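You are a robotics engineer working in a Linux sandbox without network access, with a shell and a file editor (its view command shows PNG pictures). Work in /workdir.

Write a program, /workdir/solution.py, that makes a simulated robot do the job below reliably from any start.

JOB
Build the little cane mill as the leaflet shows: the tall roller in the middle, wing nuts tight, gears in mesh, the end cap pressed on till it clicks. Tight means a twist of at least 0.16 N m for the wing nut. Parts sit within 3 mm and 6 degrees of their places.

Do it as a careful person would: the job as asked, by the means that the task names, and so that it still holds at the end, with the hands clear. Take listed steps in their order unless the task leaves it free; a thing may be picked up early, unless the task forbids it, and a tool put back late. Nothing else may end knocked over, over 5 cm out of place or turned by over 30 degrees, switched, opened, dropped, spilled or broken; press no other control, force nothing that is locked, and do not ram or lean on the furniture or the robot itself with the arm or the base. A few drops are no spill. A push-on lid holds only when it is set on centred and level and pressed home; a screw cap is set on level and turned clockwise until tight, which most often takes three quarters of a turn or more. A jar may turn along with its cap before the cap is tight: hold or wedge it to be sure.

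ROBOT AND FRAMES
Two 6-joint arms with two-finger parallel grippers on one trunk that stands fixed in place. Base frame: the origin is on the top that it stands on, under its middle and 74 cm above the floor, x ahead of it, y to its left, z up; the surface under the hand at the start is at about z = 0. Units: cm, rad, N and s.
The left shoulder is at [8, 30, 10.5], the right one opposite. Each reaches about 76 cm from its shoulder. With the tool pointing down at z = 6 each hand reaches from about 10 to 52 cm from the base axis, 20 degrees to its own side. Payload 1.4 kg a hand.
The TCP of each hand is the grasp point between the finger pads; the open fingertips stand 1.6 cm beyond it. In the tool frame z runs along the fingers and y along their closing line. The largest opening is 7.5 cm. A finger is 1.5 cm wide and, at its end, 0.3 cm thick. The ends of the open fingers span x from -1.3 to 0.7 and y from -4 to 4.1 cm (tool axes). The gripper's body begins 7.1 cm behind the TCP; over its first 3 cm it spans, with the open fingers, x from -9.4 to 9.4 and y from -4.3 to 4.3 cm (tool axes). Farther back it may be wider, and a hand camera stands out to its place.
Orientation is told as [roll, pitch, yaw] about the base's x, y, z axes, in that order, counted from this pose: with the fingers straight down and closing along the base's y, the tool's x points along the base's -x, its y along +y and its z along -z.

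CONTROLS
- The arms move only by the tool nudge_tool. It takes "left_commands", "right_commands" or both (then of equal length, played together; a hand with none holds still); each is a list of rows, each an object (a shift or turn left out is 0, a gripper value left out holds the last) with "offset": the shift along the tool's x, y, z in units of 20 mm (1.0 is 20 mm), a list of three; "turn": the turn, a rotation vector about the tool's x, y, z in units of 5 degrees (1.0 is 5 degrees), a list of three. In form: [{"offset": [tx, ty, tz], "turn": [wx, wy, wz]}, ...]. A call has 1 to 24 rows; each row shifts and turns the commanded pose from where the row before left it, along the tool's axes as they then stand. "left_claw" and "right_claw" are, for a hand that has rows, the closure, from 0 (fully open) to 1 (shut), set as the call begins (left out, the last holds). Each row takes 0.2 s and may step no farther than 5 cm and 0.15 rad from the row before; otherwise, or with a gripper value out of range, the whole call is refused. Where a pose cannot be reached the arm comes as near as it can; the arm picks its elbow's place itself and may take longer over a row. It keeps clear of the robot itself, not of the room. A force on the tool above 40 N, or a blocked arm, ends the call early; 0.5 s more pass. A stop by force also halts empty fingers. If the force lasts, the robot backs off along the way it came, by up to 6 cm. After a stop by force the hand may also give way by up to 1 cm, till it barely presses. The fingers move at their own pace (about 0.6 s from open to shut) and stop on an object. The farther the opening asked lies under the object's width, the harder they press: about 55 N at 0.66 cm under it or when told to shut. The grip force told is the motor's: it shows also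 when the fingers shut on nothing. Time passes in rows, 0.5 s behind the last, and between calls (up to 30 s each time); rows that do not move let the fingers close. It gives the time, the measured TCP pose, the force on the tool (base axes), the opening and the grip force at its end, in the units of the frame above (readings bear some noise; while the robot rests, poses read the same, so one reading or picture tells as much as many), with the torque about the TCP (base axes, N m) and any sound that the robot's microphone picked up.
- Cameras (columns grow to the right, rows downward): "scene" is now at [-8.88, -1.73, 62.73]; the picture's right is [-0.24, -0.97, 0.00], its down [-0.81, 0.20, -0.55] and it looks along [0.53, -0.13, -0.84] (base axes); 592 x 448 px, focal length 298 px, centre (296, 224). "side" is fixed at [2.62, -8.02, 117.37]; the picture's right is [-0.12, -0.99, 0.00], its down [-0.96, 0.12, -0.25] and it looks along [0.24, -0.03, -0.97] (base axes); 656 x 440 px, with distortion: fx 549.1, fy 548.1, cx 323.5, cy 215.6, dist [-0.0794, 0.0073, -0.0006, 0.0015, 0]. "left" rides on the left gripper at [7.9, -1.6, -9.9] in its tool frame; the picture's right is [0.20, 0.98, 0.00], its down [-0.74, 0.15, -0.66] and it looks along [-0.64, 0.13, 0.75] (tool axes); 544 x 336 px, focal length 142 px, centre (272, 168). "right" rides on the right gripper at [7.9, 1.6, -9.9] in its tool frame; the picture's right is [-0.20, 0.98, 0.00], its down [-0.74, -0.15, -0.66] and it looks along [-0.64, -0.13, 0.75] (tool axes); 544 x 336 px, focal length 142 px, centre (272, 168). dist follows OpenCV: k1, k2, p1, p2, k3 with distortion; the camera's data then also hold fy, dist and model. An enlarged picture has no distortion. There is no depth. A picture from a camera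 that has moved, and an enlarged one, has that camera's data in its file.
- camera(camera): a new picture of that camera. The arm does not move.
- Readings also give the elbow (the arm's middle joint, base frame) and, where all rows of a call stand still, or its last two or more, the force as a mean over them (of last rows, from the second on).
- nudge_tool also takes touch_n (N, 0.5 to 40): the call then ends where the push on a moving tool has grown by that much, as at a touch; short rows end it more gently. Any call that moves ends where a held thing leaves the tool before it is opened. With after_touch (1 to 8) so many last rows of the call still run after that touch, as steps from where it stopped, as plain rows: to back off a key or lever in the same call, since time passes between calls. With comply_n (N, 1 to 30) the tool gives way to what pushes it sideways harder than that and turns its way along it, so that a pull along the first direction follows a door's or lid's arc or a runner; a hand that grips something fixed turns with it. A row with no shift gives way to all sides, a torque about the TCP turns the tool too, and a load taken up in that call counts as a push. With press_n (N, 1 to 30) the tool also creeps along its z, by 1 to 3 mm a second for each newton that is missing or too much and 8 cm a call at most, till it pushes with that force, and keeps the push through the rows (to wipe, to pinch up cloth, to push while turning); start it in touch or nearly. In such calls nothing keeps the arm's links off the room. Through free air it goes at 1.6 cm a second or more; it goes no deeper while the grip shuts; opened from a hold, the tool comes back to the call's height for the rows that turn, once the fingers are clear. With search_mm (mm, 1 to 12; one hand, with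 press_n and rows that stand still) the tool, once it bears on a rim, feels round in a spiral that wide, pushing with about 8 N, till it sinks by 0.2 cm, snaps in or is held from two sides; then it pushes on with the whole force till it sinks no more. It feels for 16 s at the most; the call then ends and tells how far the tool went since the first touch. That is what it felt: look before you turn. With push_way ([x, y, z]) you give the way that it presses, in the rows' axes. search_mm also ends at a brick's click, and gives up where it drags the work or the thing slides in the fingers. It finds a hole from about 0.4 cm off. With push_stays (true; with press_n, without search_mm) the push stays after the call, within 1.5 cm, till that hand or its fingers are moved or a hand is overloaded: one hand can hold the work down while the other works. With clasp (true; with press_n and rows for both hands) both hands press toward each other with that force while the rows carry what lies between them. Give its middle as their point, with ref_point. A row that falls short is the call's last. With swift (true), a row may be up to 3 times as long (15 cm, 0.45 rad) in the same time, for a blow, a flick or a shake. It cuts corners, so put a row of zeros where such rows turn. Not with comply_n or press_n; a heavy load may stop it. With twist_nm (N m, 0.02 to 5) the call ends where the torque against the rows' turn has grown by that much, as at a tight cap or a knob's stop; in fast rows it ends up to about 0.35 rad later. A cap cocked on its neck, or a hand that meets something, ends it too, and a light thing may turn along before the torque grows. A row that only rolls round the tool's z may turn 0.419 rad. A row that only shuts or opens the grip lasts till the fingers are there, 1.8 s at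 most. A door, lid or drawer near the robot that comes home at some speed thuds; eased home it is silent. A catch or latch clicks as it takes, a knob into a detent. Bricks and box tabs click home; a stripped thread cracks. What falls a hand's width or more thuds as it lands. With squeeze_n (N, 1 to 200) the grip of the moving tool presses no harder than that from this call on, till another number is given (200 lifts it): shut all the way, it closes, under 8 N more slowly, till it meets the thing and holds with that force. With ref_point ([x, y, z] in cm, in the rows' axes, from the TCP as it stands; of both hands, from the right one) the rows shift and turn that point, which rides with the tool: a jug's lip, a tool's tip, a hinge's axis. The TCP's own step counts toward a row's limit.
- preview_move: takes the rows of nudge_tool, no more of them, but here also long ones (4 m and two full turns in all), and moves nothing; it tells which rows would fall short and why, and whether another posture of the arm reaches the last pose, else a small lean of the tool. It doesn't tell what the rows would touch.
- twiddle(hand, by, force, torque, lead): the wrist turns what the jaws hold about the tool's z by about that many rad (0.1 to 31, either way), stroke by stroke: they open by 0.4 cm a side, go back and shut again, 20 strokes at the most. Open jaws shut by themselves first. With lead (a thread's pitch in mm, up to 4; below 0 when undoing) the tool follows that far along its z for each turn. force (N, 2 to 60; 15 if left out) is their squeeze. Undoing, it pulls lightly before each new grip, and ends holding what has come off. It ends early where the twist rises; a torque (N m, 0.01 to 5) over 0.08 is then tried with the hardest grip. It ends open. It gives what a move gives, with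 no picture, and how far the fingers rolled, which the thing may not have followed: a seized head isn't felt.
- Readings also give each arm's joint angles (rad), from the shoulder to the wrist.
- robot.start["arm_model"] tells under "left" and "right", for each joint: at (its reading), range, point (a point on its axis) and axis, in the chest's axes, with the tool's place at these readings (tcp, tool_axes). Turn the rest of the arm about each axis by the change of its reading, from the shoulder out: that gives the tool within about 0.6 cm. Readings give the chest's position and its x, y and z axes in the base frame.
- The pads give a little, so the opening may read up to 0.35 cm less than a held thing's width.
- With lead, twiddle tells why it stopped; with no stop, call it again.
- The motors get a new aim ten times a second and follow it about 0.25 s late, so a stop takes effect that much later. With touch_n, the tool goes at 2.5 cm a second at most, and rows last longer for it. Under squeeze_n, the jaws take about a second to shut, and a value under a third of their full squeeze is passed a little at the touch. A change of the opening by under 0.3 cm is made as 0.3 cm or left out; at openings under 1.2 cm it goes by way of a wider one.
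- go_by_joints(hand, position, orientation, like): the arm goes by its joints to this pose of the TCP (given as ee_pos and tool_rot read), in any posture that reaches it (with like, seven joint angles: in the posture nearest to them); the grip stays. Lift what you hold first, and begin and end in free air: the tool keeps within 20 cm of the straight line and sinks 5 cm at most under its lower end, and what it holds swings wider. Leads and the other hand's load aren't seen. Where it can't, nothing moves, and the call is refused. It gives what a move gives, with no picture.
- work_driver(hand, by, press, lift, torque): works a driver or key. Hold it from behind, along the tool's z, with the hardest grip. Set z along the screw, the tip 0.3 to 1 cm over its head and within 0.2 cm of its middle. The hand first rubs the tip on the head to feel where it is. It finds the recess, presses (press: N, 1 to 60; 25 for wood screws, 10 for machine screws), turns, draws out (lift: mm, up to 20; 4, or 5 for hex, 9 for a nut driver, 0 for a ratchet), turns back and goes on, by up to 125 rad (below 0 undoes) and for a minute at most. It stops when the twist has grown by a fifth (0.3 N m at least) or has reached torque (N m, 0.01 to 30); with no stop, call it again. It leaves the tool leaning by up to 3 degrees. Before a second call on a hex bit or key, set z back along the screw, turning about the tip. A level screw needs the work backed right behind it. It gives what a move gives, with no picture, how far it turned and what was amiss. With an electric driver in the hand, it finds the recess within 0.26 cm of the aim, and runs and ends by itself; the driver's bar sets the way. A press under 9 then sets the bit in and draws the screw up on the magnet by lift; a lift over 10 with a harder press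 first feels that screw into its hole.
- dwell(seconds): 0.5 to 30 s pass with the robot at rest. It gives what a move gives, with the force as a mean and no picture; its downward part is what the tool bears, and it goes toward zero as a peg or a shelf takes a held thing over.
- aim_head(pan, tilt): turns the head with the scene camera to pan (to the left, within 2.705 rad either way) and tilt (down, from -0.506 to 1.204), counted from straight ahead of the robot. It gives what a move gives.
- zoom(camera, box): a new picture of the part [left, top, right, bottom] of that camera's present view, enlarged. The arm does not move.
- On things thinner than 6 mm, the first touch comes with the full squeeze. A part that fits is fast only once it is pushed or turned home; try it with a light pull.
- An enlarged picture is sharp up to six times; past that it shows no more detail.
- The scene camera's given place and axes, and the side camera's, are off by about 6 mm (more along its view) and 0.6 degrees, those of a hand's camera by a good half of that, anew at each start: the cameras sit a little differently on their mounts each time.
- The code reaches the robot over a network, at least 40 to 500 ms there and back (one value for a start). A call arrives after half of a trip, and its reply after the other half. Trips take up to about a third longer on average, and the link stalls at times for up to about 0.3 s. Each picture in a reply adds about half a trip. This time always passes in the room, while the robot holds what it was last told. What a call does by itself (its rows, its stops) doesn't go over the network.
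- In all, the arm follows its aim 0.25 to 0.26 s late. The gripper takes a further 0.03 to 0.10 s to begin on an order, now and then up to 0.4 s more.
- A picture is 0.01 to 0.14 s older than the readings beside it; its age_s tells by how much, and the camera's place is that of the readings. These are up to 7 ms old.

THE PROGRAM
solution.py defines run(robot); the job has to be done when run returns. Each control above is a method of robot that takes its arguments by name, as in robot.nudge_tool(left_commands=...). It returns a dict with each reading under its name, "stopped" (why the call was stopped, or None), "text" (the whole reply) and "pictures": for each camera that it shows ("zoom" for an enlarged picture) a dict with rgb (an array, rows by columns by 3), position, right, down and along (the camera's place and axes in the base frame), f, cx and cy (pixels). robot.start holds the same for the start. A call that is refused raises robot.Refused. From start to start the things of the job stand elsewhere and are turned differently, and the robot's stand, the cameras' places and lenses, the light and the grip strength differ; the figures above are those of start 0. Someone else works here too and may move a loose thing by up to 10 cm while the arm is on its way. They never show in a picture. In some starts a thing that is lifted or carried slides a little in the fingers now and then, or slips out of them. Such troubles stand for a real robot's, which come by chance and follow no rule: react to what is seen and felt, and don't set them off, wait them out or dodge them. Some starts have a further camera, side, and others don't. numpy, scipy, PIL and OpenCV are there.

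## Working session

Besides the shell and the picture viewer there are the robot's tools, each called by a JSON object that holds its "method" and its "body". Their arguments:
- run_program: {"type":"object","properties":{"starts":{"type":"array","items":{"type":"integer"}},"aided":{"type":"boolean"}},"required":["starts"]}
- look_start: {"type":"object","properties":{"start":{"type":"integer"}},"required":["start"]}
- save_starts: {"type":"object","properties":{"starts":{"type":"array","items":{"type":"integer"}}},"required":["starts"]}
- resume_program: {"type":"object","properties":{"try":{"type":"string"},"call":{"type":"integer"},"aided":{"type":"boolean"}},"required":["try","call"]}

Start 0 reads:
time_s: 0.0
left_ee_pos: [39.81, 29.82, 13.18]
left_tool_rot: [-0.002, 0.0, 0.004]
left_ft_force: [0.1, -0.4, -0.2]
left_torque: [-0.02, -0.02, -0.01]
left_grip_width: 7.49
left_gripper_force: 0.0
left_joint angles: [0.003, 0.435, 0.0, 1.265, 1.44, 1.569, 0.007]
left_elbow: [19.09, 29.9, 34.39]
right_ee_pos: [16.22, -53.83, 13.15]
right_tool_rot: [-0.008, 0.005, -0.003]
right_ft_force: [-0.1, 0.1, -0.6]
right_torque: [0.01, 0.02, -0.03]
right_grip_width: 7.49
right_gripper_force: 0.0
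right_joint angles: [-1.016, 0.024, 0.0, 1.777, 1.337, 1.58, -1.011]
right_elbow: [7.41, -32.3, 36.91]
chest position: [-0.01, 0.01, 10.51]
chest axes: [[1.0, 0.0, 0.0], [0.0, 1.0, 0.0], [0.0, 0.0, 1.0]]
head pan, tilt: [-0.237, 0.993]
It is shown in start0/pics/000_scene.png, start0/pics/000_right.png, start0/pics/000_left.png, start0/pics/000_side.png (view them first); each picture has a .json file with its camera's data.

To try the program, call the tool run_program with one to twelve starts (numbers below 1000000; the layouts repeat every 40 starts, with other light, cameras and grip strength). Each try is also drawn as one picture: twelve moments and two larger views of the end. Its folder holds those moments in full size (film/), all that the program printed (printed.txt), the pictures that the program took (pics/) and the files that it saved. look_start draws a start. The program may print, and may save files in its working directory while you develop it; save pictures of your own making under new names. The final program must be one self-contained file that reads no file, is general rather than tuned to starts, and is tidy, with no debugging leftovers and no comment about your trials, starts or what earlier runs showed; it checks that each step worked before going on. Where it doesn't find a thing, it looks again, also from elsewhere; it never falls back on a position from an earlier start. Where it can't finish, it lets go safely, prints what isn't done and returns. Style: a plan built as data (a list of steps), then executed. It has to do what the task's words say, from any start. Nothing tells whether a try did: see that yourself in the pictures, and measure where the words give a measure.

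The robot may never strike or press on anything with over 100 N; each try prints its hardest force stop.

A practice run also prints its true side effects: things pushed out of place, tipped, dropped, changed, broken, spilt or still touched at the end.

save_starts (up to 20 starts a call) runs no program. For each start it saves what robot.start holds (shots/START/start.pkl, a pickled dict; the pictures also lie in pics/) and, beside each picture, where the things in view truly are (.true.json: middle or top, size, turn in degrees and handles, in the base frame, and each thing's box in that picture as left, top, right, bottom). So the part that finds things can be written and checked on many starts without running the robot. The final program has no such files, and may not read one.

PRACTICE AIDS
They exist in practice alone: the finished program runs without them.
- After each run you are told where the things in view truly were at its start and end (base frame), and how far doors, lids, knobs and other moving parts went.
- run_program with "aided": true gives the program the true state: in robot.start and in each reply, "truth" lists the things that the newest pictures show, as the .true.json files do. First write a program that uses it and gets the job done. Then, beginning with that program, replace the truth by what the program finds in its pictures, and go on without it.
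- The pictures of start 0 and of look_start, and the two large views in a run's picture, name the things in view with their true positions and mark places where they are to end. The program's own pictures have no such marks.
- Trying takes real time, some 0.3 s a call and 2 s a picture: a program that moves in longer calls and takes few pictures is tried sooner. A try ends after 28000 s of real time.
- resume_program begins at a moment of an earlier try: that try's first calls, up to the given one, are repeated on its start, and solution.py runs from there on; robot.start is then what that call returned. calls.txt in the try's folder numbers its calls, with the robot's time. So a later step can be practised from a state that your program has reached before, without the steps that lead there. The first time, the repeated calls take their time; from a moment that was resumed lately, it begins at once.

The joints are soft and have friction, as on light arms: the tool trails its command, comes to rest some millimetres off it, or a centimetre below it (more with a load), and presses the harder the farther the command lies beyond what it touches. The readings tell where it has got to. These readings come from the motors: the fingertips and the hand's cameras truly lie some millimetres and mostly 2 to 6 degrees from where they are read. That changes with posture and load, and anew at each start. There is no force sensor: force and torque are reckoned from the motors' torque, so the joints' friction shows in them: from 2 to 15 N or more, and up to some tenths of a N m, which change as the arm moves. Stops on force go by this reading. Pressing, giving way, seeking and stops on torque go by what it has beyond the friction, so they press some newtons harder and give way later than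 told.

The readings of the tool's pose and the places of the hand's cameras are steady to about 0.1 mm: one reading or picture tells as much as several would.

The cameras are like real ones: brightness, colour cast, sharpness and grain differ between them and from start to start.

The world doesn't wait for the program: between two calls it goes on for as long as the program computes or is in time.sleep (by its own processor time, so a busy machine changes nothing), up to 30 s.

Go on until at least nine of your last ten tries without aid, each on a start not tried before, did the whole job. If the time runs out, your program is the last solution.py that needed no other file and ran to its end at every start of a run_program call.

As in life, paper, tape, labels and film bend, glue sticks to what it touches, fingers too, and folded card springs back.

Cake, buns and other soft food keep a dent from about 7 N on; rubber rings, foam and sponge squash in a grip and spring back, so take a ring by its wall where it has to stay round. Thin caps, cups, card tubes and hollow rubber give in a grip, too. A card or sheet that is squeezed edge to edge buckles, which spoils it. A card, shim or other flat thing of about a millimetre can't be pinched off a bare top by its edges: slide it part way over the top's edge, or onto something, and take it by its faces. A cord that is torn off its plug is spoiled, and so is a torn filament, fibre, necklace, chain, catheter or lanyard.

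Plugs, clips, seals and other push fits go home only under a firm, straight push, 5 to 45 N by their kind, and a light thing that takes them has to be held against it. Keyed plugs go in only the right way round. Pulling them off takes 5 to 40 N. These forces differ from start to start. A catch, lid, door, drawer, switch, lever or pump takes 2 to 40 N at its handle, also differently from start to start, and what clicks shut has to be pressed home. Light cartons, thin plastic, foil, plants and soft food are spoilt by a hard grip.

```bash
cd /workdir; ls -laR . | head -50; cat start0/pics/*.json; nproc; free -g; python3 -V
```

```text
.:
total 16
drwxr-xr-x  4 agent agent 4096 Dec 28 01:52 .
drwxr-xr-x 22 root  root  4096 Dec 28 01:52 ..
drwxr-xr-x  2 agent agent 4096 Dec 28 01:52 pics
drwxr-xr-x  3 agent agent 4096 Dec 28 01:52 start0

./pics:
total 8
drwxr-xr-x 2 agent agent 4096 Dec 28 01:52 .
drwxr-xr-x 4 agent agent 4096 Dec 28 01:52 ..

./start0:
total 12
drwxr-xr-x 3 agent agent 4096 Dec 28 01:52 .
drwxr-xr-x 4 agent agent 4096 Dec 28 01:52 ..
drwxr-xr-x 2 agent agent 4096 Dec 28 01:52 pics

./start0/pics:
total 1648
drwxr-xr-x 2 agent agent   4096 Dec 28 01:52 .
drwxr-xr-x 3 agent agent   4096 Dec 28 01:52 ..
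-rw-r--r-- 1 agent agent    195 Jan  1  1970 000_left.json
-rw-r--r-- 1 agent agent 281631 Jan  1  1970 000_left.png
-rw-r--r-- 1 agent agent    197 Jan  1  1970 000_right.json
-rw-r--r-- 1 agent agent 333178 Jan  1  1970 000_right.png
-rw-r--r-- 1 agent agent    195 Jan  1  1970 000_scene.json
-rw-r--r-- 1 agent agent 526658 Jan  1  1970 000_scene.png
-rw-r--r-- 1 agent agent    274 Jan  1  1970 000_side.json
-rw-r--r-- 1 agent agent 514069 Jan  1  1970 000_side.png
{"position": [31.86, 28.13, 23.11], "right": [-0.2052, 0.9787, -0.001], "down": [0.7374, 0.1553, 0.6573], "along": [0.6435, 0.1342, -0.7537], "f": 142.1, "cx": 272.0, "cy": 168.0, "age_s": 0.043}{"position": [8.43, -52.12, 22.99], "right": [0.2077, 0.9781, -0.0085], "down": [0.7403, -0.1514, 0.6551], "along": [0.6394, -0.1423, -0.7556], "f": 142.1, "cx": 272.0, "cy": 168.0, "age_s": 0.027}{"position": [-8.88, -1.73, 62.73], "right": [-0.2355, -0.9719, 0.0], "down": [-0.8142, 0.1973, -0.546], "along": [0.5306, -0.1286, -0.8378], "f": 297.6, "cx": 296.0, "cy": 224.0, "age_s": 0.051}{"position": [2.62, -8.02, 117.37], "right": [-0.1217, -0.9926, 0.0], "down": [-0.9621, 0.118, -0.2457], "along": [0.2439, -0.0299, -0.9693], "f": 549.1, "cx": 323.5, "cy": 215.6, "fy": 548.1, "dist": [-0.0794, 0.0073, -0.0006, 0.0015, 0], "model": "radial", "age_s": 0.042}2
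               total        used        free      shared  buff/cache   available
Mem:               3           0           3           0           0           3
Swap:              0           0           0
Python 3.13.15
```

View /workdir/start0/pics/000_scene.png

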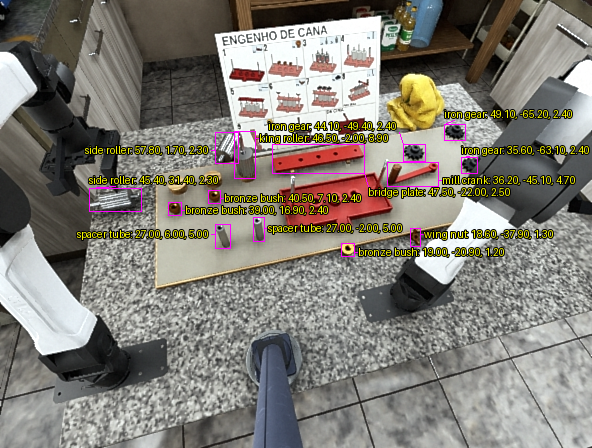

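View /workdir/start0/pics/000_side.png

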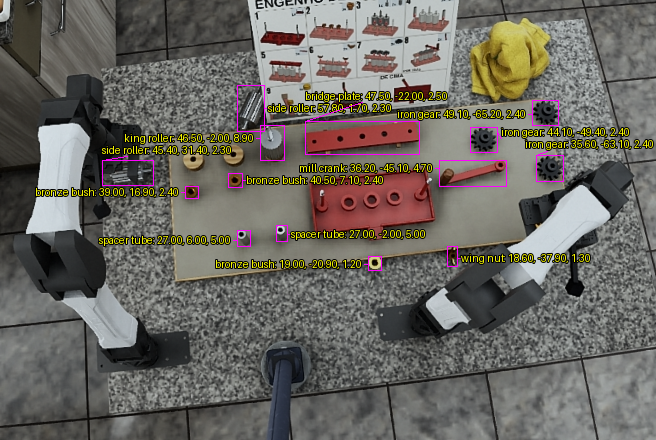

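View /workdir/start0/pics/000_left.png

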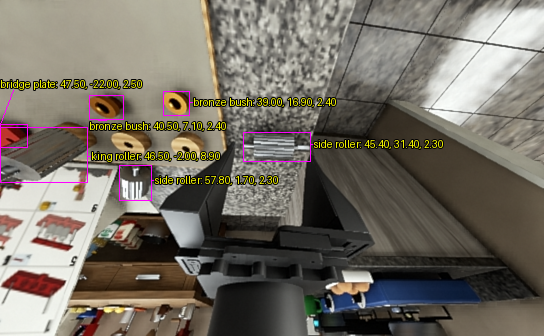

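View /workdir/start0/pics/000_right.png

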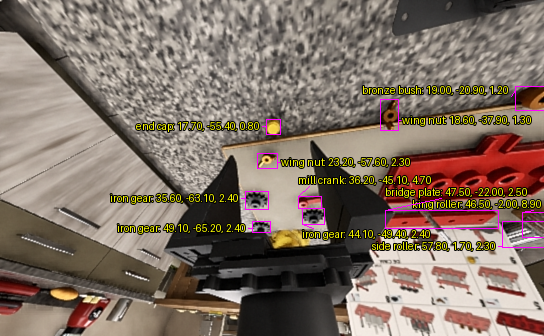

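{"method": "save_starts", "body": {"starts": [0,1,2,3,4,5,6,7,8,9,10,11,12,13,14,15,16,17,18,19]}}

```text
shots/0: start.pkl, pics/000_scene.true.json, pics/000_right.true.json, pics/000_left.true.json, pics/000_side.true.json
shots/1: start.pkl, pics/000_scene.true.json, pics/000_right.true.json, pics/000_left.true.json, pics/000_side.true.json
shots/2: start.pkl, pics/000_scene.true.json, pics/000_right.true.json, pics/000_left.true.json, pics/000_side.true.json
shots/3: start.pkl, pics/000_scene.true.json, pics/000_right.true.json, pics/000_left.true.json, pics/000_side.true.json
shots/4: start.pkl, pics/000_scene.true.json, pics/000_right.true.json, pics/000_left.true.json, pics/000_side.true.json
shots/5: start.pkl, pics/000_scene.true.json, pics/000_right.true.json, pics/000_left.true.json, pics/000_side.true.json
shots/6: start.pkl, pics/000_scene.true.json, pics/000_right.true.json, pics/000_left.true.json, pics/000_side.true.json
shots/7: start.pkl, pics/000_scene.true.json, pics/000_right.true.json, pics/000_left.true.json, pics/000_side.true.json
shots/8: start.pkl, pics/000_scene.true.json, pics/000_right.true.json, pics/000_left.true.json, pics/000_side.true.json
shots/9: start.pkl, pics/000_scene.true.json, pics/000_right.true.json, pics/000_left.true.json, pics/000_side.true.json
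shots/10: start.pkl, pics/000_scene.true.json, pics/000_right.true.json, pics/000_left.true.json, pics/000_side.true.json
shots/11: start.pkl, pics/000_scene.true.json, pics/000_right.true.json, pics/000_left.true.json, pics/000_side.true.json
shots/12: start.pkl, pics/000_scene.true.json, pics/000_right.true.json, pics/000_left.true.json, pics/000_side.true.json
shots/13: start.pkl, pics/000_scene.true.json, pics/000_right.true.json, pics/000_left.true.json, pics/000_side.true.json
shots/14: start.pkl, pics/000_scene.true.json, pics/000_right.true.json, pics/000_left.true.json, pics/000_side.true.json
shots/15: start.pkl, pics/000_scene.true.json, pics/000_right.true.json, pics/000_left.true.json, pics/000_side.true.json
shots/16: start.pkl, pics/000_scene.true.json, pics/000_right.true.json, pics/000_left.true.json, pics/000_side.true.json
shots/17: start.pkl, pics/000_scene.true.json, pics/000_right.true.json, pics/000_left.true.json, pics/000_side.true.json
shots/18: start.pkl, pics/000_scene.true.json, pics/000_right.true.json, pics/000_left.true.json, pics/000_side.true.json
shots/19: start.pkl, pics/000_scene.true.json, pics/000_right.true.json, pics/000_left.true.json, pics/000_side.true.json
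```

{"method": "look_start", "body": {"start": 1}}

```text
time_s: 0.0
left_ee_pos: [39.9, 29.77, 13.1]
left_tool_rot: [-0.004, -0.004, 0.002]
left_ft_force: [0.2, 1.1, 0.1]
left_torque: [0.0, 0.03, -0.03]
left_grip_width: 7.51
left_gripper_force: 0.0
left_joint angles: [0.005, 0.435, 0.0, 1.271, 1.433, 1.567, 0.005]
left_elbow: [19.1, 29.9, 34.52]
right_ee_pos: [23.95, -49.27, 13.03]
right_tool_rot: [-0.002, 0.005, 0.0]
right_ft_force: [0.4, -0.3, -0.2]
right_torque: [0.01, 0.03, -0.01]
right_grip_width: 7.51
right_gripper_force: 0.0
right_joint angles: [-0.709, 0.091, 0.0, 1.71, 1.344, 1.576, -0.71]
right_elbow: [9.32, -32.81, 36.8]
chest position: [-0.0, 0.01, 10.5]
chest axes: [[1.0, 0.0, 0.0], [0.0, 1.0, 0.0], [0.0, 0.0, 1.0]]
head pan, tilt: [-0.192, 1.012]
pictures: runs/002_start1/pics/000_scene.png, runs/002_start1/pics/000_right.png, runs/002_start1/pics/000_left.png, runs/002_start1/pics/000_side.png
```

{"method": "save_starts", "body": {"starts": [20,21,22,23,24,25,26,27,28,29,30,31,32,33,34,35,36,37,38,39]}}

```text
shots/20: start.pkl, pics/000_scene.true.json, pics/000_right.true.json, pics/000_left.true.json, pics/000_side.true.json
shots/21: start.pkl, pics/000_scene.true.json, pics/000_right.true.json, pics/000_left.true.json, pics/000_side.true.json
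shots/22: start.pkl, pics/000_scene.true.json, pics/000_right.true.json, pics/000_left.true.json, pics/000_side.true.json
shots/23: start.pkl, pics/000_scene.true.json, pics/000_right.true.json, pics/000_left.true.json, pics/000_side.true.json
shots/24: start.pkl, pics/000_scene.true.json, pics/000_right.true.json, pics/000_left.true.json, pics/000_side.true.json
shots/25: start.pkl, pics/000_scene.true.json, pics/000_right.true.json, pics/000_left.true.json, pics/000_side.true.json
shots/26: start.pkl, pics/000_scene.true.json, pics/000_right.true.json, pics/000_left.true.json, pics/000_side.true.json
shots/27: start.pkl, pics/000_scene.true.json, pics/000_right.true.json, pics/000_left.true.json, pics/000_side.true.json
shots/28: start.pkl, pics/000_scene.true.json, pics/000_right.true.json, pics/000_left.true.json, pics/000_side.true.json
shots/29: start.pkl, pics/000_scene.true.json, pics/000_right.true.json, pics/000_left.true.json, pics/000_side.true.json
shots/30: start.pkl, pics/000_scene.true.json, pics/000_right.true.json, pics/000_left.true.json, pics/000_side.true.json
shots/31: start.pkl, pics/000_scene.true.json, pics/000_right.true.json, pics/000_left.true.json, pics/000_side.true.json
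shots/32: start.pkl, pics/000_scene.true.json, pics/000_right.true.json, pics/000_left.true.json, pics/000_side.true.json
shots/33: start.pkl, pics/000_scene.true.json, pics/000_right.true.json, pics/000_left.true.json, pics/000_side.true.json
shots/34: start.pkl, pics/000_scene.true.json, pics/000_right.true.json, pics/000_left.true.json, pics/000_side.true.json
shots/35: start.pkl, pics/000_scene.true.json, pics/000_right.true.json, pics/000_left.true.json, pics/000_side.true.json
shots/36: start.pkl, pics/000_scene.true.json, pics/000_right.true.json, pics/000_left.true.json, pics/000_side.true.json
shots/37: start.pkl, pics/000_scene.true.json, pics/000_right.true.json, pics/000_left.true.json, pics/000_side.true.json
shots/38: start.pkl, pics/000_scene.true.json, pics/000_right.true.json, pics/000_left.true.json, pics/000_side.true.json
shots/39: start.pkl, pics/000_scene.true.json, pics/000_right.true.json, pics/000_left.true.json, pics/000_side.true.json
```

```bash
cd /workdir; ls -R shots/0; cat shots/0/pics/000_scene.true.json; echo; cat shots/0/pics/000_right.true.json; echo; python3 -c "
import pickle
d=pickle.load(open('shots/0/start.pkl','rb'))
for k,v in d.items():
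    if k=='pictures':
        for c,p in v.items(): print(c,{a:(b.shape if hasattr(b,'shape') and b.size>10 else b) for a,b in p.items()})
    else: print(k,repr(v))
"; pip list 2>/dev/null; which gcc g++ cc
```

```text
shots/0:
pics
start.pkl

shots/0/pics:
000_left.json
000_left.png
000_left.true.json
000_right.json
000_right.png
000_right.true.json
000_scene.json
000_scene.png
000_scene.true.json
000_side.json
000_side.png
000_side.true.json
{"time_s": 0.0, "things": [{"name": "bronze bush", "centre": [39.0, 16.9, 2.4], "size": [2.8, 2.8, 2.3], "yaw": -136.0, "tilt": 0, "foot_top_z": [1.2, 3.5], "box": [168, 202, 181, 215]}, {"name": "side roller", "centre": [45.4, 31.4, 2.3], "size": [4.7, 4.7, 11.8], "yaw": -179.0, "tilt": 90, "foot_top_z": [-1.0, 5.6], "box": [89, 188, 141, 211]}, {"name": "iron gear", "centre": [35.6, -63.1, 2.4], "size": [5.7, 5.7, 2.4], "yaw": -2.0, "tilt": 0, "foot_top_z": [1.2, 3.6], "box": [461, 157, 477, 173]}, {"name": "bronze bush", "centre": [40.5, 7.1, 2.4], "size": [2.8, 2.8, 2.3], "yaw": 178.0, "tilt": 0, "foot_top_z": [1.2, 3.5], "box": [208, 190, 220, 203]}, {"name": "king roller", "centre": [46.5, -2.0, 8.9], "size": [4.7, 4.7, 15.1], "yaw": -90.0, "tilt": 0, "foot_top_z": [1.3, 16.4], "box": [234, 131, 255, 178]}, {"name": "iron gear", "centre": [44.1, -49.4, 2.4], "size": [5.7, 5.7, 2.4], "yaw": 95.0, "tilt": 0, "foot_top_z": [1.2, 3.6], "box": [403, 144, 425, 161]}, {"name": "bronze bush", "centre": [19.0, -20.9, 1.2], "size": [2.8, 2.8, 2.3], "yaw": -80.0, "tilt": 0, "foot_top_z": [0.0, 2.3], "box": [341, 243, 354, 256]}, {"name": "side roller", "centre": [57.8, 1.7, 2.3], "size": [4.7, 4.7, 11.8], "yaw": 63.0, "tilt": 90, "foot_top_z": [-0.3, 4.9], "box": [215, 132, 238, 163]}, {"name": "iron gear", "centre": [49.1, -65.2, 2.4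], "size": [5.7, 5.7, 2.4], "yaw": 31.0, "tilt": 0, "foot_top_z": [1.2, 3.6], "box": [444, 124, 465, 140]}, {"name": "spacer tube", "centre": [27.0, 6.0, 5.0], "size": [1.8, 1.7, 7.5], "yaw": -90.0, "tilt": 0, "foot_top_z": [1.2, 8.7], "box": [215, 224, 230, 248]}, {"name": "spacer tube", "centre": [27.0, -2.0, 5.0], "size": [1.8, 1.7, 7.5], "yaw": -90.0, "tilt": 0, "foot_top_z": [1.2, 8.7], "box": [253, 217, 264, 241]}, {"name": "bridge plate", "centre": [47.5, -22.0, 2.5], "size": [25.0, 4.6, 1.0], "yaw": -90.0, "tilt": 0, "foot_top_z": [2.0, 3.0], "box": [272, 144, 364, 173]}, {"name": "mill crank", "centre": [36.2, -45.1, 4.7], "size": [15.6, 2.5, 7.0], "yaw": 99.0, "tilt": 0, "foot_top_z": [1.2, 8.2], "box": [387, 162, 438, 186]}, {"name": "wing nut", "centre": [18.6, -37.9, 1.3], "size": [4.2, 1.8, 2.1], "yaw": -4.0, "tilt": 27, "foot_top_z": [-0.6, 3.3], "box": [410, 228, 420, 246]}, {"name": "wing nut", "centre": [23.2, -57.6, 2.3], "size": [4.2, 1.8, 2.1], "yaw": 114.0, "tilt": 0, "foot_top_z": [1.2, 3.3]}, {"name": "end cap", "centre": [17.7, -55.4, 0.8], "size": [2.2, 2.2, 1.5], "yaw": -137.0, "tilt": 0, "foot_top_z": [0.0, 1.5]}]}
{"time_s": 0.0, "things": [{"name": "bronze bush", "centre": [39.0, 16.9, 2.4], "size": [2.8, 2.8, 2.3], "yaw": -136.0, "tilt": 0, "foot_top_z": [1.2, 3.5]}, {"name": "side roller", "centre": [45.4, 31.4, 2.3], "size": [4.7, 4.7, 11.8], "yaw": -179.0, "tilt": 90, "foot_top_z": [-1.0, 5.6]}, {"name": "iron gear", "centre": [35.6, -63.1, 2.4], "size": [5.7, 5.7, 2.4], "yaw": -2.0, "tilt": 0, "foot_top_z": [1.2, 3.6], "box": [245, 191, 268, 209]}, {"name": "bronze bush", "centre": [40.5, 7.1, 2.4], "size": [2.8, 2.8, 2.3], "yaw": 178.0, "tilt": 0, "foot_top_z": [1.2, 3.5]}, {"name": "king roller", "centre": [46.5, -2.0, 8.9], "size": [4.7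, 4.7, 15.1], "yaw": -90.0, "tilt": 0, "foot_top_z": [1.3, 16.4], "box": [522, 212, 544, 237]}, {"name": "iron gear", "centre": [44.1, -49.4, 2.4], "size": [5.7, 5.7, 2.4], "yaw": 95.0, "tilt": 0, "foot_top_z": [1.2, 3.6], "box": [302, 208, 324, 224]}, {"name": "bronze bush", "centre": [19.0, -20.9, 1.2], "size": [2.8, 2.8, 2.3], "yaw": -80.0, "tilt": 0, "foot_top_z": [0.0, 2.3], "box": [515, 86, 544, 110]}, {"name": "side roller", "centre": [57.8, 1.7, 2.3], "size": [4.7, 4.7, 11.8], "yaw": 63.0, "tilt": 90, "foot_top_z": [-0.3, 4.9], "box": [502, 221, 544, 247]}, {"name": "iron gear", "centre": [49.1, -65.2, 2.4], "size": [5.7, 5.7, 2.4], "yaw": 31.0, "tilt": 0, "foot_top_z": [1.2, 3.6], "box": [252, 221, 270, 232]}, {"name": "spacer tube", "centre": [27.0, 6.0, 5.0], "size": [1.8, 1.7, 7.5], "yaw": -90.0, "tilt": 0, "foot_top_z": [1.2, 8.7]}, {"name": "spacer tube", "centre": [27.0, -2.0, 5.0], "size": [1.8, 1.7, 7.5], "yaw": -90.0, "tilt": 0, "foot_top_z": [1.2, 8.7]}, {"name": "bridge plate", "centre": [47.5, -22.0, 2.5], "size": [25.0, 4.6, 1.0], "yaw": -90.0, "tilt": 0, "foot_top_z": [2.0, 3.0], "box": [385, 210, 498, 228]}, {"name": "mill crank", "centre": [36.2, -45.1, 4.7], "size": [15.6, 2.5, 7.0], "yaw": 99.0, "tilt": 0, "foot_top_z": [1.2, 8.2], "box": [298, 196, 321, 208]}, {"name": "wing nut", "centre": [18.6, -37.9, 1.3], "size": [4.2, 1.8, 2.1], "yaw": -4.0, "tilt": 27, "foot_top_z": [-0.6, 3.3], "box": [380, 99, 398, 130]}, {"name": "wing nut", "centre": [23.2, -57.6, 2.3], "size": [4.2, 1.8, 2.1], "yaw": 114.0, "tilt": 0, "foot_top_z": [1.2, 3.3], "box": [257, 153, 277, 168]}, {"name": "end cap", "centre": [17.7, -55.4, 0.8], "size": [2.2, 2.2, 1.5], "yaw": -137.0, "tilt": 0, "foot_top_z": [0.0, 1.5], "box": [266, 119, 280, 134]}]}
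stopped None
text 'time_s: 0.0\nleft_ee_pos: [39.81, 29.82, 13.18]\nleft_tool_rot: [-0.002, 0.0, 0.004]\nleft_ft_force: [0.1, -0.4, -0.2]\nleft_torque: [-0.02, -0.02, -0.01]\nleft_grip_width: 7.49\nleft_gripper_force: 0.0\nleft_joint angles: [0.003, 0.435, 0.0, 1.265, 1.44, 1.569, 0.007]\nleft_elbow: [19.09, 29.9, 34.39]\nright_ee_pos: [16.22, -53.83, 13.15]\nright_tool_rot: [-0.008, 0.005, -0.003]\nright_ft_force: [-0.1, 0.1, -0.6]\nright_torque: [0.01, 0.02, -0.03]\nright_grip_width: 7.49\nright_gripper_force: 0.0\nright_joint angles: [-1.016, 0.024, 0.0, 1.777, 1.337, 1.58, -1.011]\nright_elbow: [7.41, -32.3, 36.91]\nchest position: [-0.01, 0.01, 10.51]\nchest axes: [[1.0, 0.0, 0.0], [0.0, 1.0, 0.0], [0.0, 0.0, 1.0]]\nhead pan, tilt: [-0.237, 0.993]'
time_s 0.0
left_ee_pos [39.81, 29.82, 13.18]
left_tool_rot [-0.002, 0.0, 0.004]
left_ft_force [0.1, -0.4, -0.2]
left_torque [-0.02, -0.02, -0.01]
left_grip_width 7.49
left_gripper_force 0.0
left_joint angles [0.003, 0.435, 0.0, 1.265, 1.44, 1.569, 0.007]
left_elbow [19.09, 29.9, 34.39]
right_ee_pos [16.22, -53.83, 13.15]
right_tool_rot [-0.008, 0.005, -0.003]
right_ft_force [-0.1, 0.1, -0.6]
right_torque [0.01, 0.02, -0.03]
right_grip_width 7.49
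right_gripper_force 0.0
right_joint angles [-1.016, 0.024, 0.0, 1.777, 1.337, 1.58, -1.011]
right_elbow [7.41, -32.3, 36.91]
chest position [-0.01, 0.01, 10.51]
chest axes [[1.0, 0.0, 0.0], [0.0, 1.0, 0.0], [0.0, 0.0, 1.0]]
head pan, tilt [-0.237, 0.993]
scene {'position': array([-8.88, -1.73, 62.73]), 'right': array([-0.2355, -0.9719,  0.    ]), 'down': array([-0.8142,  0.1973, -0.546 ]), 'along': array([ 0.5306, -0.1286, -0.8378]), 'f': 297.6, 'cx': 296.0, 'cy': 224.0, 'age_s': 0.051, 'rgb': (448, 592, 3)}
right {'position': array([  8.43, -52.12,  22.99]), 'right': array([ 0.2077,  0.9781, -0.0085]), 'down': array([ 0.7403, -0.1514,  0.6551]), 'along': array([ 0.6394, -0.1423, -0.7556]), 'f': 142.1, 'cx': 272.0, 'cy': 168.0, 'age_s': 0.027, 'rgb': (336, 544, 3)}
left {'position': array([31.86, 28.13, 23.11]), 'right': array([-0.2052,  0.9787, -0.001 ]), 'down': array([0.7374, 0.1553, 0.6573]), 'along': array([ 0.6435,  0.1342, -0.7537]), 'f': 142.1, 'cx': 272.0, 'cy': 168.0, 'age_s': 0.043, 'rgb': (336, 544, 3)}
side {'position': array([  2.62,  -8.02, 117.37]), 'right': array([-0.1217, -0.9926,  0.    ]), 'down': array([-0.9621,  0.118 , -0.2457]), 'along': array([ 0.2439, -0.0299, -0.9693]), 'f': 549.1, 'cx': 323.5, 'cy': 215.6, 'fy': 548.1, 'dist': array([-0.0794,  0.0073, -0.0006,  0.0015,  0.    ]), 'model': 'radial', 'age_s': 0.042, 'rgb': (440, 656, 3)}
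arm_model {'left': {'at': [0.00384, 0.43529, 0.0, 1.26589, 1.44042, 1.56957, 0.00716], 'range': [[-2.58309, 3.01942], [-1.53589, 2.05949], [0.0, 0.0], [0.03491, 3.05433], [-1.53589, 1.53589], [0.03491, 3.10669], [-2.05949, 2.05949]], 'point': [[6.0, 30.0, -4.09], [8.0, 29.99, 0.0], [8.0, 29.99, 0.0], [19.13, 29.95, 23.94], [44.2, 29.85, 26.71], [48.15, 29.84, 19.31], [44.2, 29.85, 15.78]], 'axis': [[0.0, 0.0, -1.0], [0.0038, 1.0, 0.0], [0.0, 0.0, 0.0], [0.0038, 1.0, 0.0], [0.0038, 1.0, 0.0], [1.0, -0.0038, 0.0], [0.0, 0.0012, 1.0]], 'slides': [False, False, False, False, False, False, False], 'tcp': [39.8, 29.82, 2.68], 'tool_axes': [[-1.0, -0.0033, 0.0], [-0.0033, 1.0, -0.0012], [0.0, -0.0012, -1.0]]}, 'right': {'at': [-1.01526, 0.02461, 0.0, 1.77622, 1.3364, 1.57935, -1.01124], 'range': [[-2.58309, 3.01942], [-1.53589, 2.05949], [0.0, 0.0], [0.03491, 3.05433], [-1.53589, 1.53589], [0.03491, 3.10669], [-2.05949, 2.05949]], 'point': [[6.0, -30.0, -4.09], [7.06, -31.7, 0.0], [7.06, -31.7, 0.0], [7.4, -32.25, 26.4], [20.7, -53.68, 26.65], [22.8, -57.07, 19.27], [20.7, -53.74, 15.72]], 'axis': [[0.0, 0.0, 1.0], [0.8496, 0.5274, 0.0], [0.0, 0.0, 0.0], [0.8496, 0.5274, 0.0], [0.8496, 0.5274, 0.0], [-0.5274, 0.8496, -0.0043], [-0.005, -0.0082, -1.0]], 'slides': [False, False, False, False, False, False, False], 'tcp': [16.23, -53.83, 2.64], 'tool_axes': [[-1.0, 0.0041, 0.005], [0.004, 1.0, -0.0082], [-0.005, -0.0082, -1.0]]}}which: no gcc in (/usr/local/sbin:/usr/local/bin:/usr/sbin:/usr/bin:/sbin:/bin)
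which: no g++ in (/usr/local/sbin:/usr/local/bin:/usr/sbin:/usr/bin:/sbin:/bin)
which: no cc in (/usr/local/sbin:/usr/local/bin:/usr/sbin:/usr/bin:/sbin:/bin)
```

```bash
cd /workdir; python3 -c "
import pkgutil
print([m.name for m in pkgutil.iter_modules() if 'site-packages' in str(m.module_finder)])
import numpy, scipy, cv2; print(numpy.__version__, scipy.__version__, cv2.__version__)
"
cat > solution.py <<'E'
def run(robot):
    robot.zoom(camera="scene", box=[205, 10, 395, 150])
    robot.zoom(camera="scene", box=[212, 35, 305, 105])
    robot.zoom(camera="scene", box=[295, 25, 388, 95])
    robot.zoom(camera="scene", box=[220, 75, 313, 145])
    robot.zoom(camera="scene", box=[295, 70, 388, 140])
    robot.zoom(camera="scene", box=[270, 140, 400, 238])
    robot.zoom(camera="scene", box=[150, 120, 280, 260])
    robot.zoom(camera="scene", box=[380, 110, 500, 200])
    robot.zoom(camera="side", box=[300, 150, 445, 250])
    robot.zoom(camera="side", box=[430, 90, 580, 200])
    robot.zoom(camera="side", box=[170, 100, 320, 210])
    robot.zoom(camera="right", box=[220, 110, 330, 180])
    robot.zoom(camera="right", box=[350, 80, 440, 140])
    robot.zoom(camera="left", box=[230, 115, 330, 180])
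    robot.zoom(camera="left", box=[80, 80, 220, 170])
E
```

```text
['OpenGL', 'PIL', 'absl', 'etils', 'fsspec', 'glfw', 'importlib_resources', 'mujoco', 'numpy', 'scipy', 'typing_extensions', 'zipp']
2.3.5 1.16.1 4.12.0
```

{"method": "run_program", "body": {"starts": [0]}}

```text
start 0: the program ran to its end; ended at 6 s after 15 calls; force stops 0; side effects: none; picture: runs/004_start0/film.png
truly, at the start (base frame, cm): bronze bush middle [39.0, 16.9, 2.4], turned -136.0 degrees; side roller middle [45.4, 31.4, 2.3], turned -179.0 degrees; iron gear middle [35.6, -63.1, 2.4], turned -2.0 degrees; bronze bush middle [40.5, 7.1, 2.4], turned 178.0 degrees; king roller middle [46.5, -2.0, 8.9], turned -90.0 degrees; iron gear middle [44.1, -49.4, 2.4], turned 95.0 degrees; bronze bush middle [19.0, -20.9, 1.2], turned -80.0 degrees; side roller middle [57.8, 1.7, 2.3], turned 63.0 degrees; iron gear middle [49.1, -65.2, 2.4], turned 31.0 degrees; spacer tube middle [27.0, 6.0, 5.0], turned -90.0 degrees; spacer tube middle [27.0, -2.0, 5.0], turned -90.0 degrees; bridge plate middle [47.5, -22.0, 2.5], turned -90.0 degrees; mill crank middle [36.2, -45.1, 4.7], turned 99.0 degrees; wing nut middle [18.6, -37.9, 1.3], turned -4.0 degrees; wing nut middle [23.2, -57.6, 2.3], turned 114.0 degrees; end cap middle [17.7, -55.4, 0.8], turned -137.0 degrees
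truly, at the end (base frame, cm): bronze bush middle [39.0, 16.9, 2.4], turned -136.0 degrees; side roller middle [45.4, 31.4, 2.3], turned -179.0 degrees; iron gear middle [35.6, -63.1, 2.4], turned -2.0 degrees; bronze bush middle [40.5, 7.1, 2.4], turned 178.0 degrees; king roller middle [46.5, -2.0, 8.9], turned -90.0 degrees; iron gear middle [44.1, -49.4, 2.4], turned 95.0 degrees; bronze bush middle [19.0, -20.9, 1.2], turned -80.0 degrees; side roller middle [57.8, 1.7, 2.3], turned 63.0 degrees; iron gear middle [49.1, -65.2, 2.4], turned 31.0 degrees; spacer tube middle [27.0, 6.0, 5.0], turned -90.0 degrees; spacer tube middle [27.0, -2.0, 5.0], turned -90.0 degrees; bridge plate middle [47.5, -22.0, 2.5], turned -90.0 degrees; mill crank middle [36.2, -45.1, 4.7], turned 99.0 degrees; wing nut middle [18.6, -37.9, 1.3], turned -4.0 degrees; wing nut middle [23.2, -57.6, 2.3], turned 114.0 degrees; end cap middle [17.7, -55.4, 0.8], turned -137.0 degrees
```

```bash
cd /workdir; ls -R runs/004_start0; cat runs/004_start0/calls.txt; cat runs/004_start0/pics/001*.json
```

```text
runs/004_start0:
calls.txt
film
film.png
pics
printed.txt
solution.py

runs/004_start0/film:
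00_0s.png
01_0s.png
02_0s.png
03_5s.png
04_5s.png
05_5s.png
06_5s.png
07_5s.png
08_5s.png
09_6s.png
10_6s.png
11_6s.png

runs/004_start0/pics:
000_left.json
000_left.png
000_right.json
000_right.png
000_scene.json
000_scene.png
000_side.json
000_side.png
001_zoom.json
001_zoom.png
002_zoom.json
002_zoom.png
003_zoom.json
003_zoom.png
004_zoom.json
004_zoom.png
005_zoom.json
005_zoom.png
006_zoom.json
006_zoom.png
007_zoom.json
007_zoom.png
008_zoom.json
008_zoom.png
009_zoom.json
009_zoom.png
010_zoom.json
010_zoom.png
011_zoom.json
011_zoom.png
012_zoom.json
012_zoom.png
013_zoom.json
013_zoom.png
015_zoom.json
015_zoom.png
016_zoom.json
016_zoom.png
1 0.1 s zoom
2 0.6 s zoom
3 0.9 s zoom
4 1.4 s zoom
5 1.8 s zoom
6 2.1 s zoom
7 2.5 s zoom
8 3.1 s zoom
9 3.5 s zoom
10 3.9 s zoom
11 4.3 s zoom
12 4.7 s zoom
13 5.1 s zoom
14 5.5 s zoom
15 5.9 s zoom
{"position": [-8.88, -1.73, 62.73], "right": [-0.2355, -0.9719, 0.0], "down": [-0.8142, 0.1973, -0.546], "along": [0.5306, -0.1286, -0.8378], "f": 927.2, "cx": 283.5, "cy": 672.7, "age_s": 0.034}
```

View /workdir/runs/004_start0/film.png

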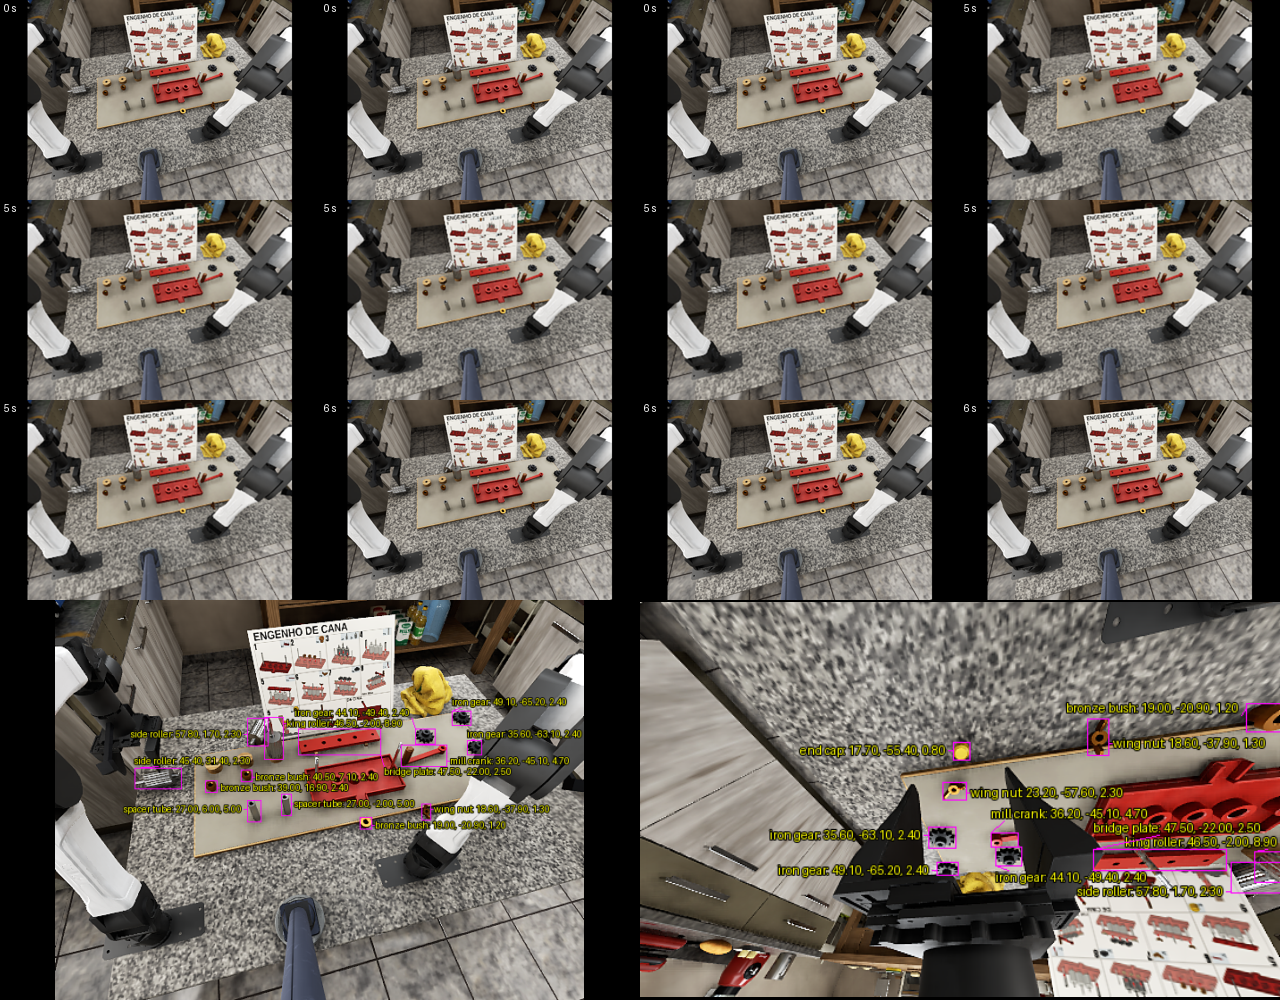

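View /workdir/runs/004_start0/pics/001_zoom.png

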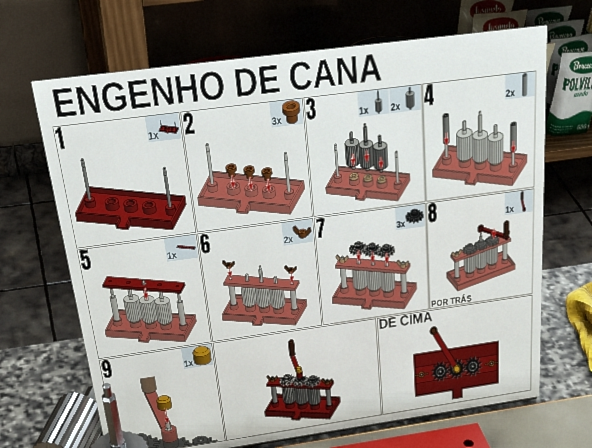

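```bash
cd /workdir; mkdir -p tmp; cat > mont.py <<'E'
import sys, cv2, numpy as np
def mont(files,out,cols=2,scale=1.0):
    ims=[cv2.imread(f) if isinstance(f,str) else f for f in files]
    ims=[cv2.resize(i,None,fx=scale,fy=scale,interpolation=cv2.INTER_CUBIC if scale>1 else cv2.INTER_AREA) for i in ims]
    h=max(i.shape[0] for i in ims); w=max(i.shape[1] for i in ims)
    rows=(len(ims)+cols-1)//cols
    M=np.zeros((rows*h,cols*w,3),np.uint8)
    for k,i in enumerate(ims):
        M[k//cols*h:k//cols*h+i.shape[0],k%cols*w:k%cols*w+i.shape[1]]=i
    cv2.imwrite(out,M)
if __name__=='__main__':
    mont(sys.argv[4:],sys.argv[1],int(sys.argv[2]),float(sys.argv[3]))
E
python3 mont.py tmp/a.png 2 1.3 runs/004_start0/pics/00[2-5]_zoom.png; python3 mont.py tmp/b.png 2 1.2 runs/004_start0/pics/00[6-9]_zoom.png;python3 mont.py tmp/c.png 2 1.2 runs/004_start0/pics/01[0-6]_zoom.png
```

```text
(no output)
```

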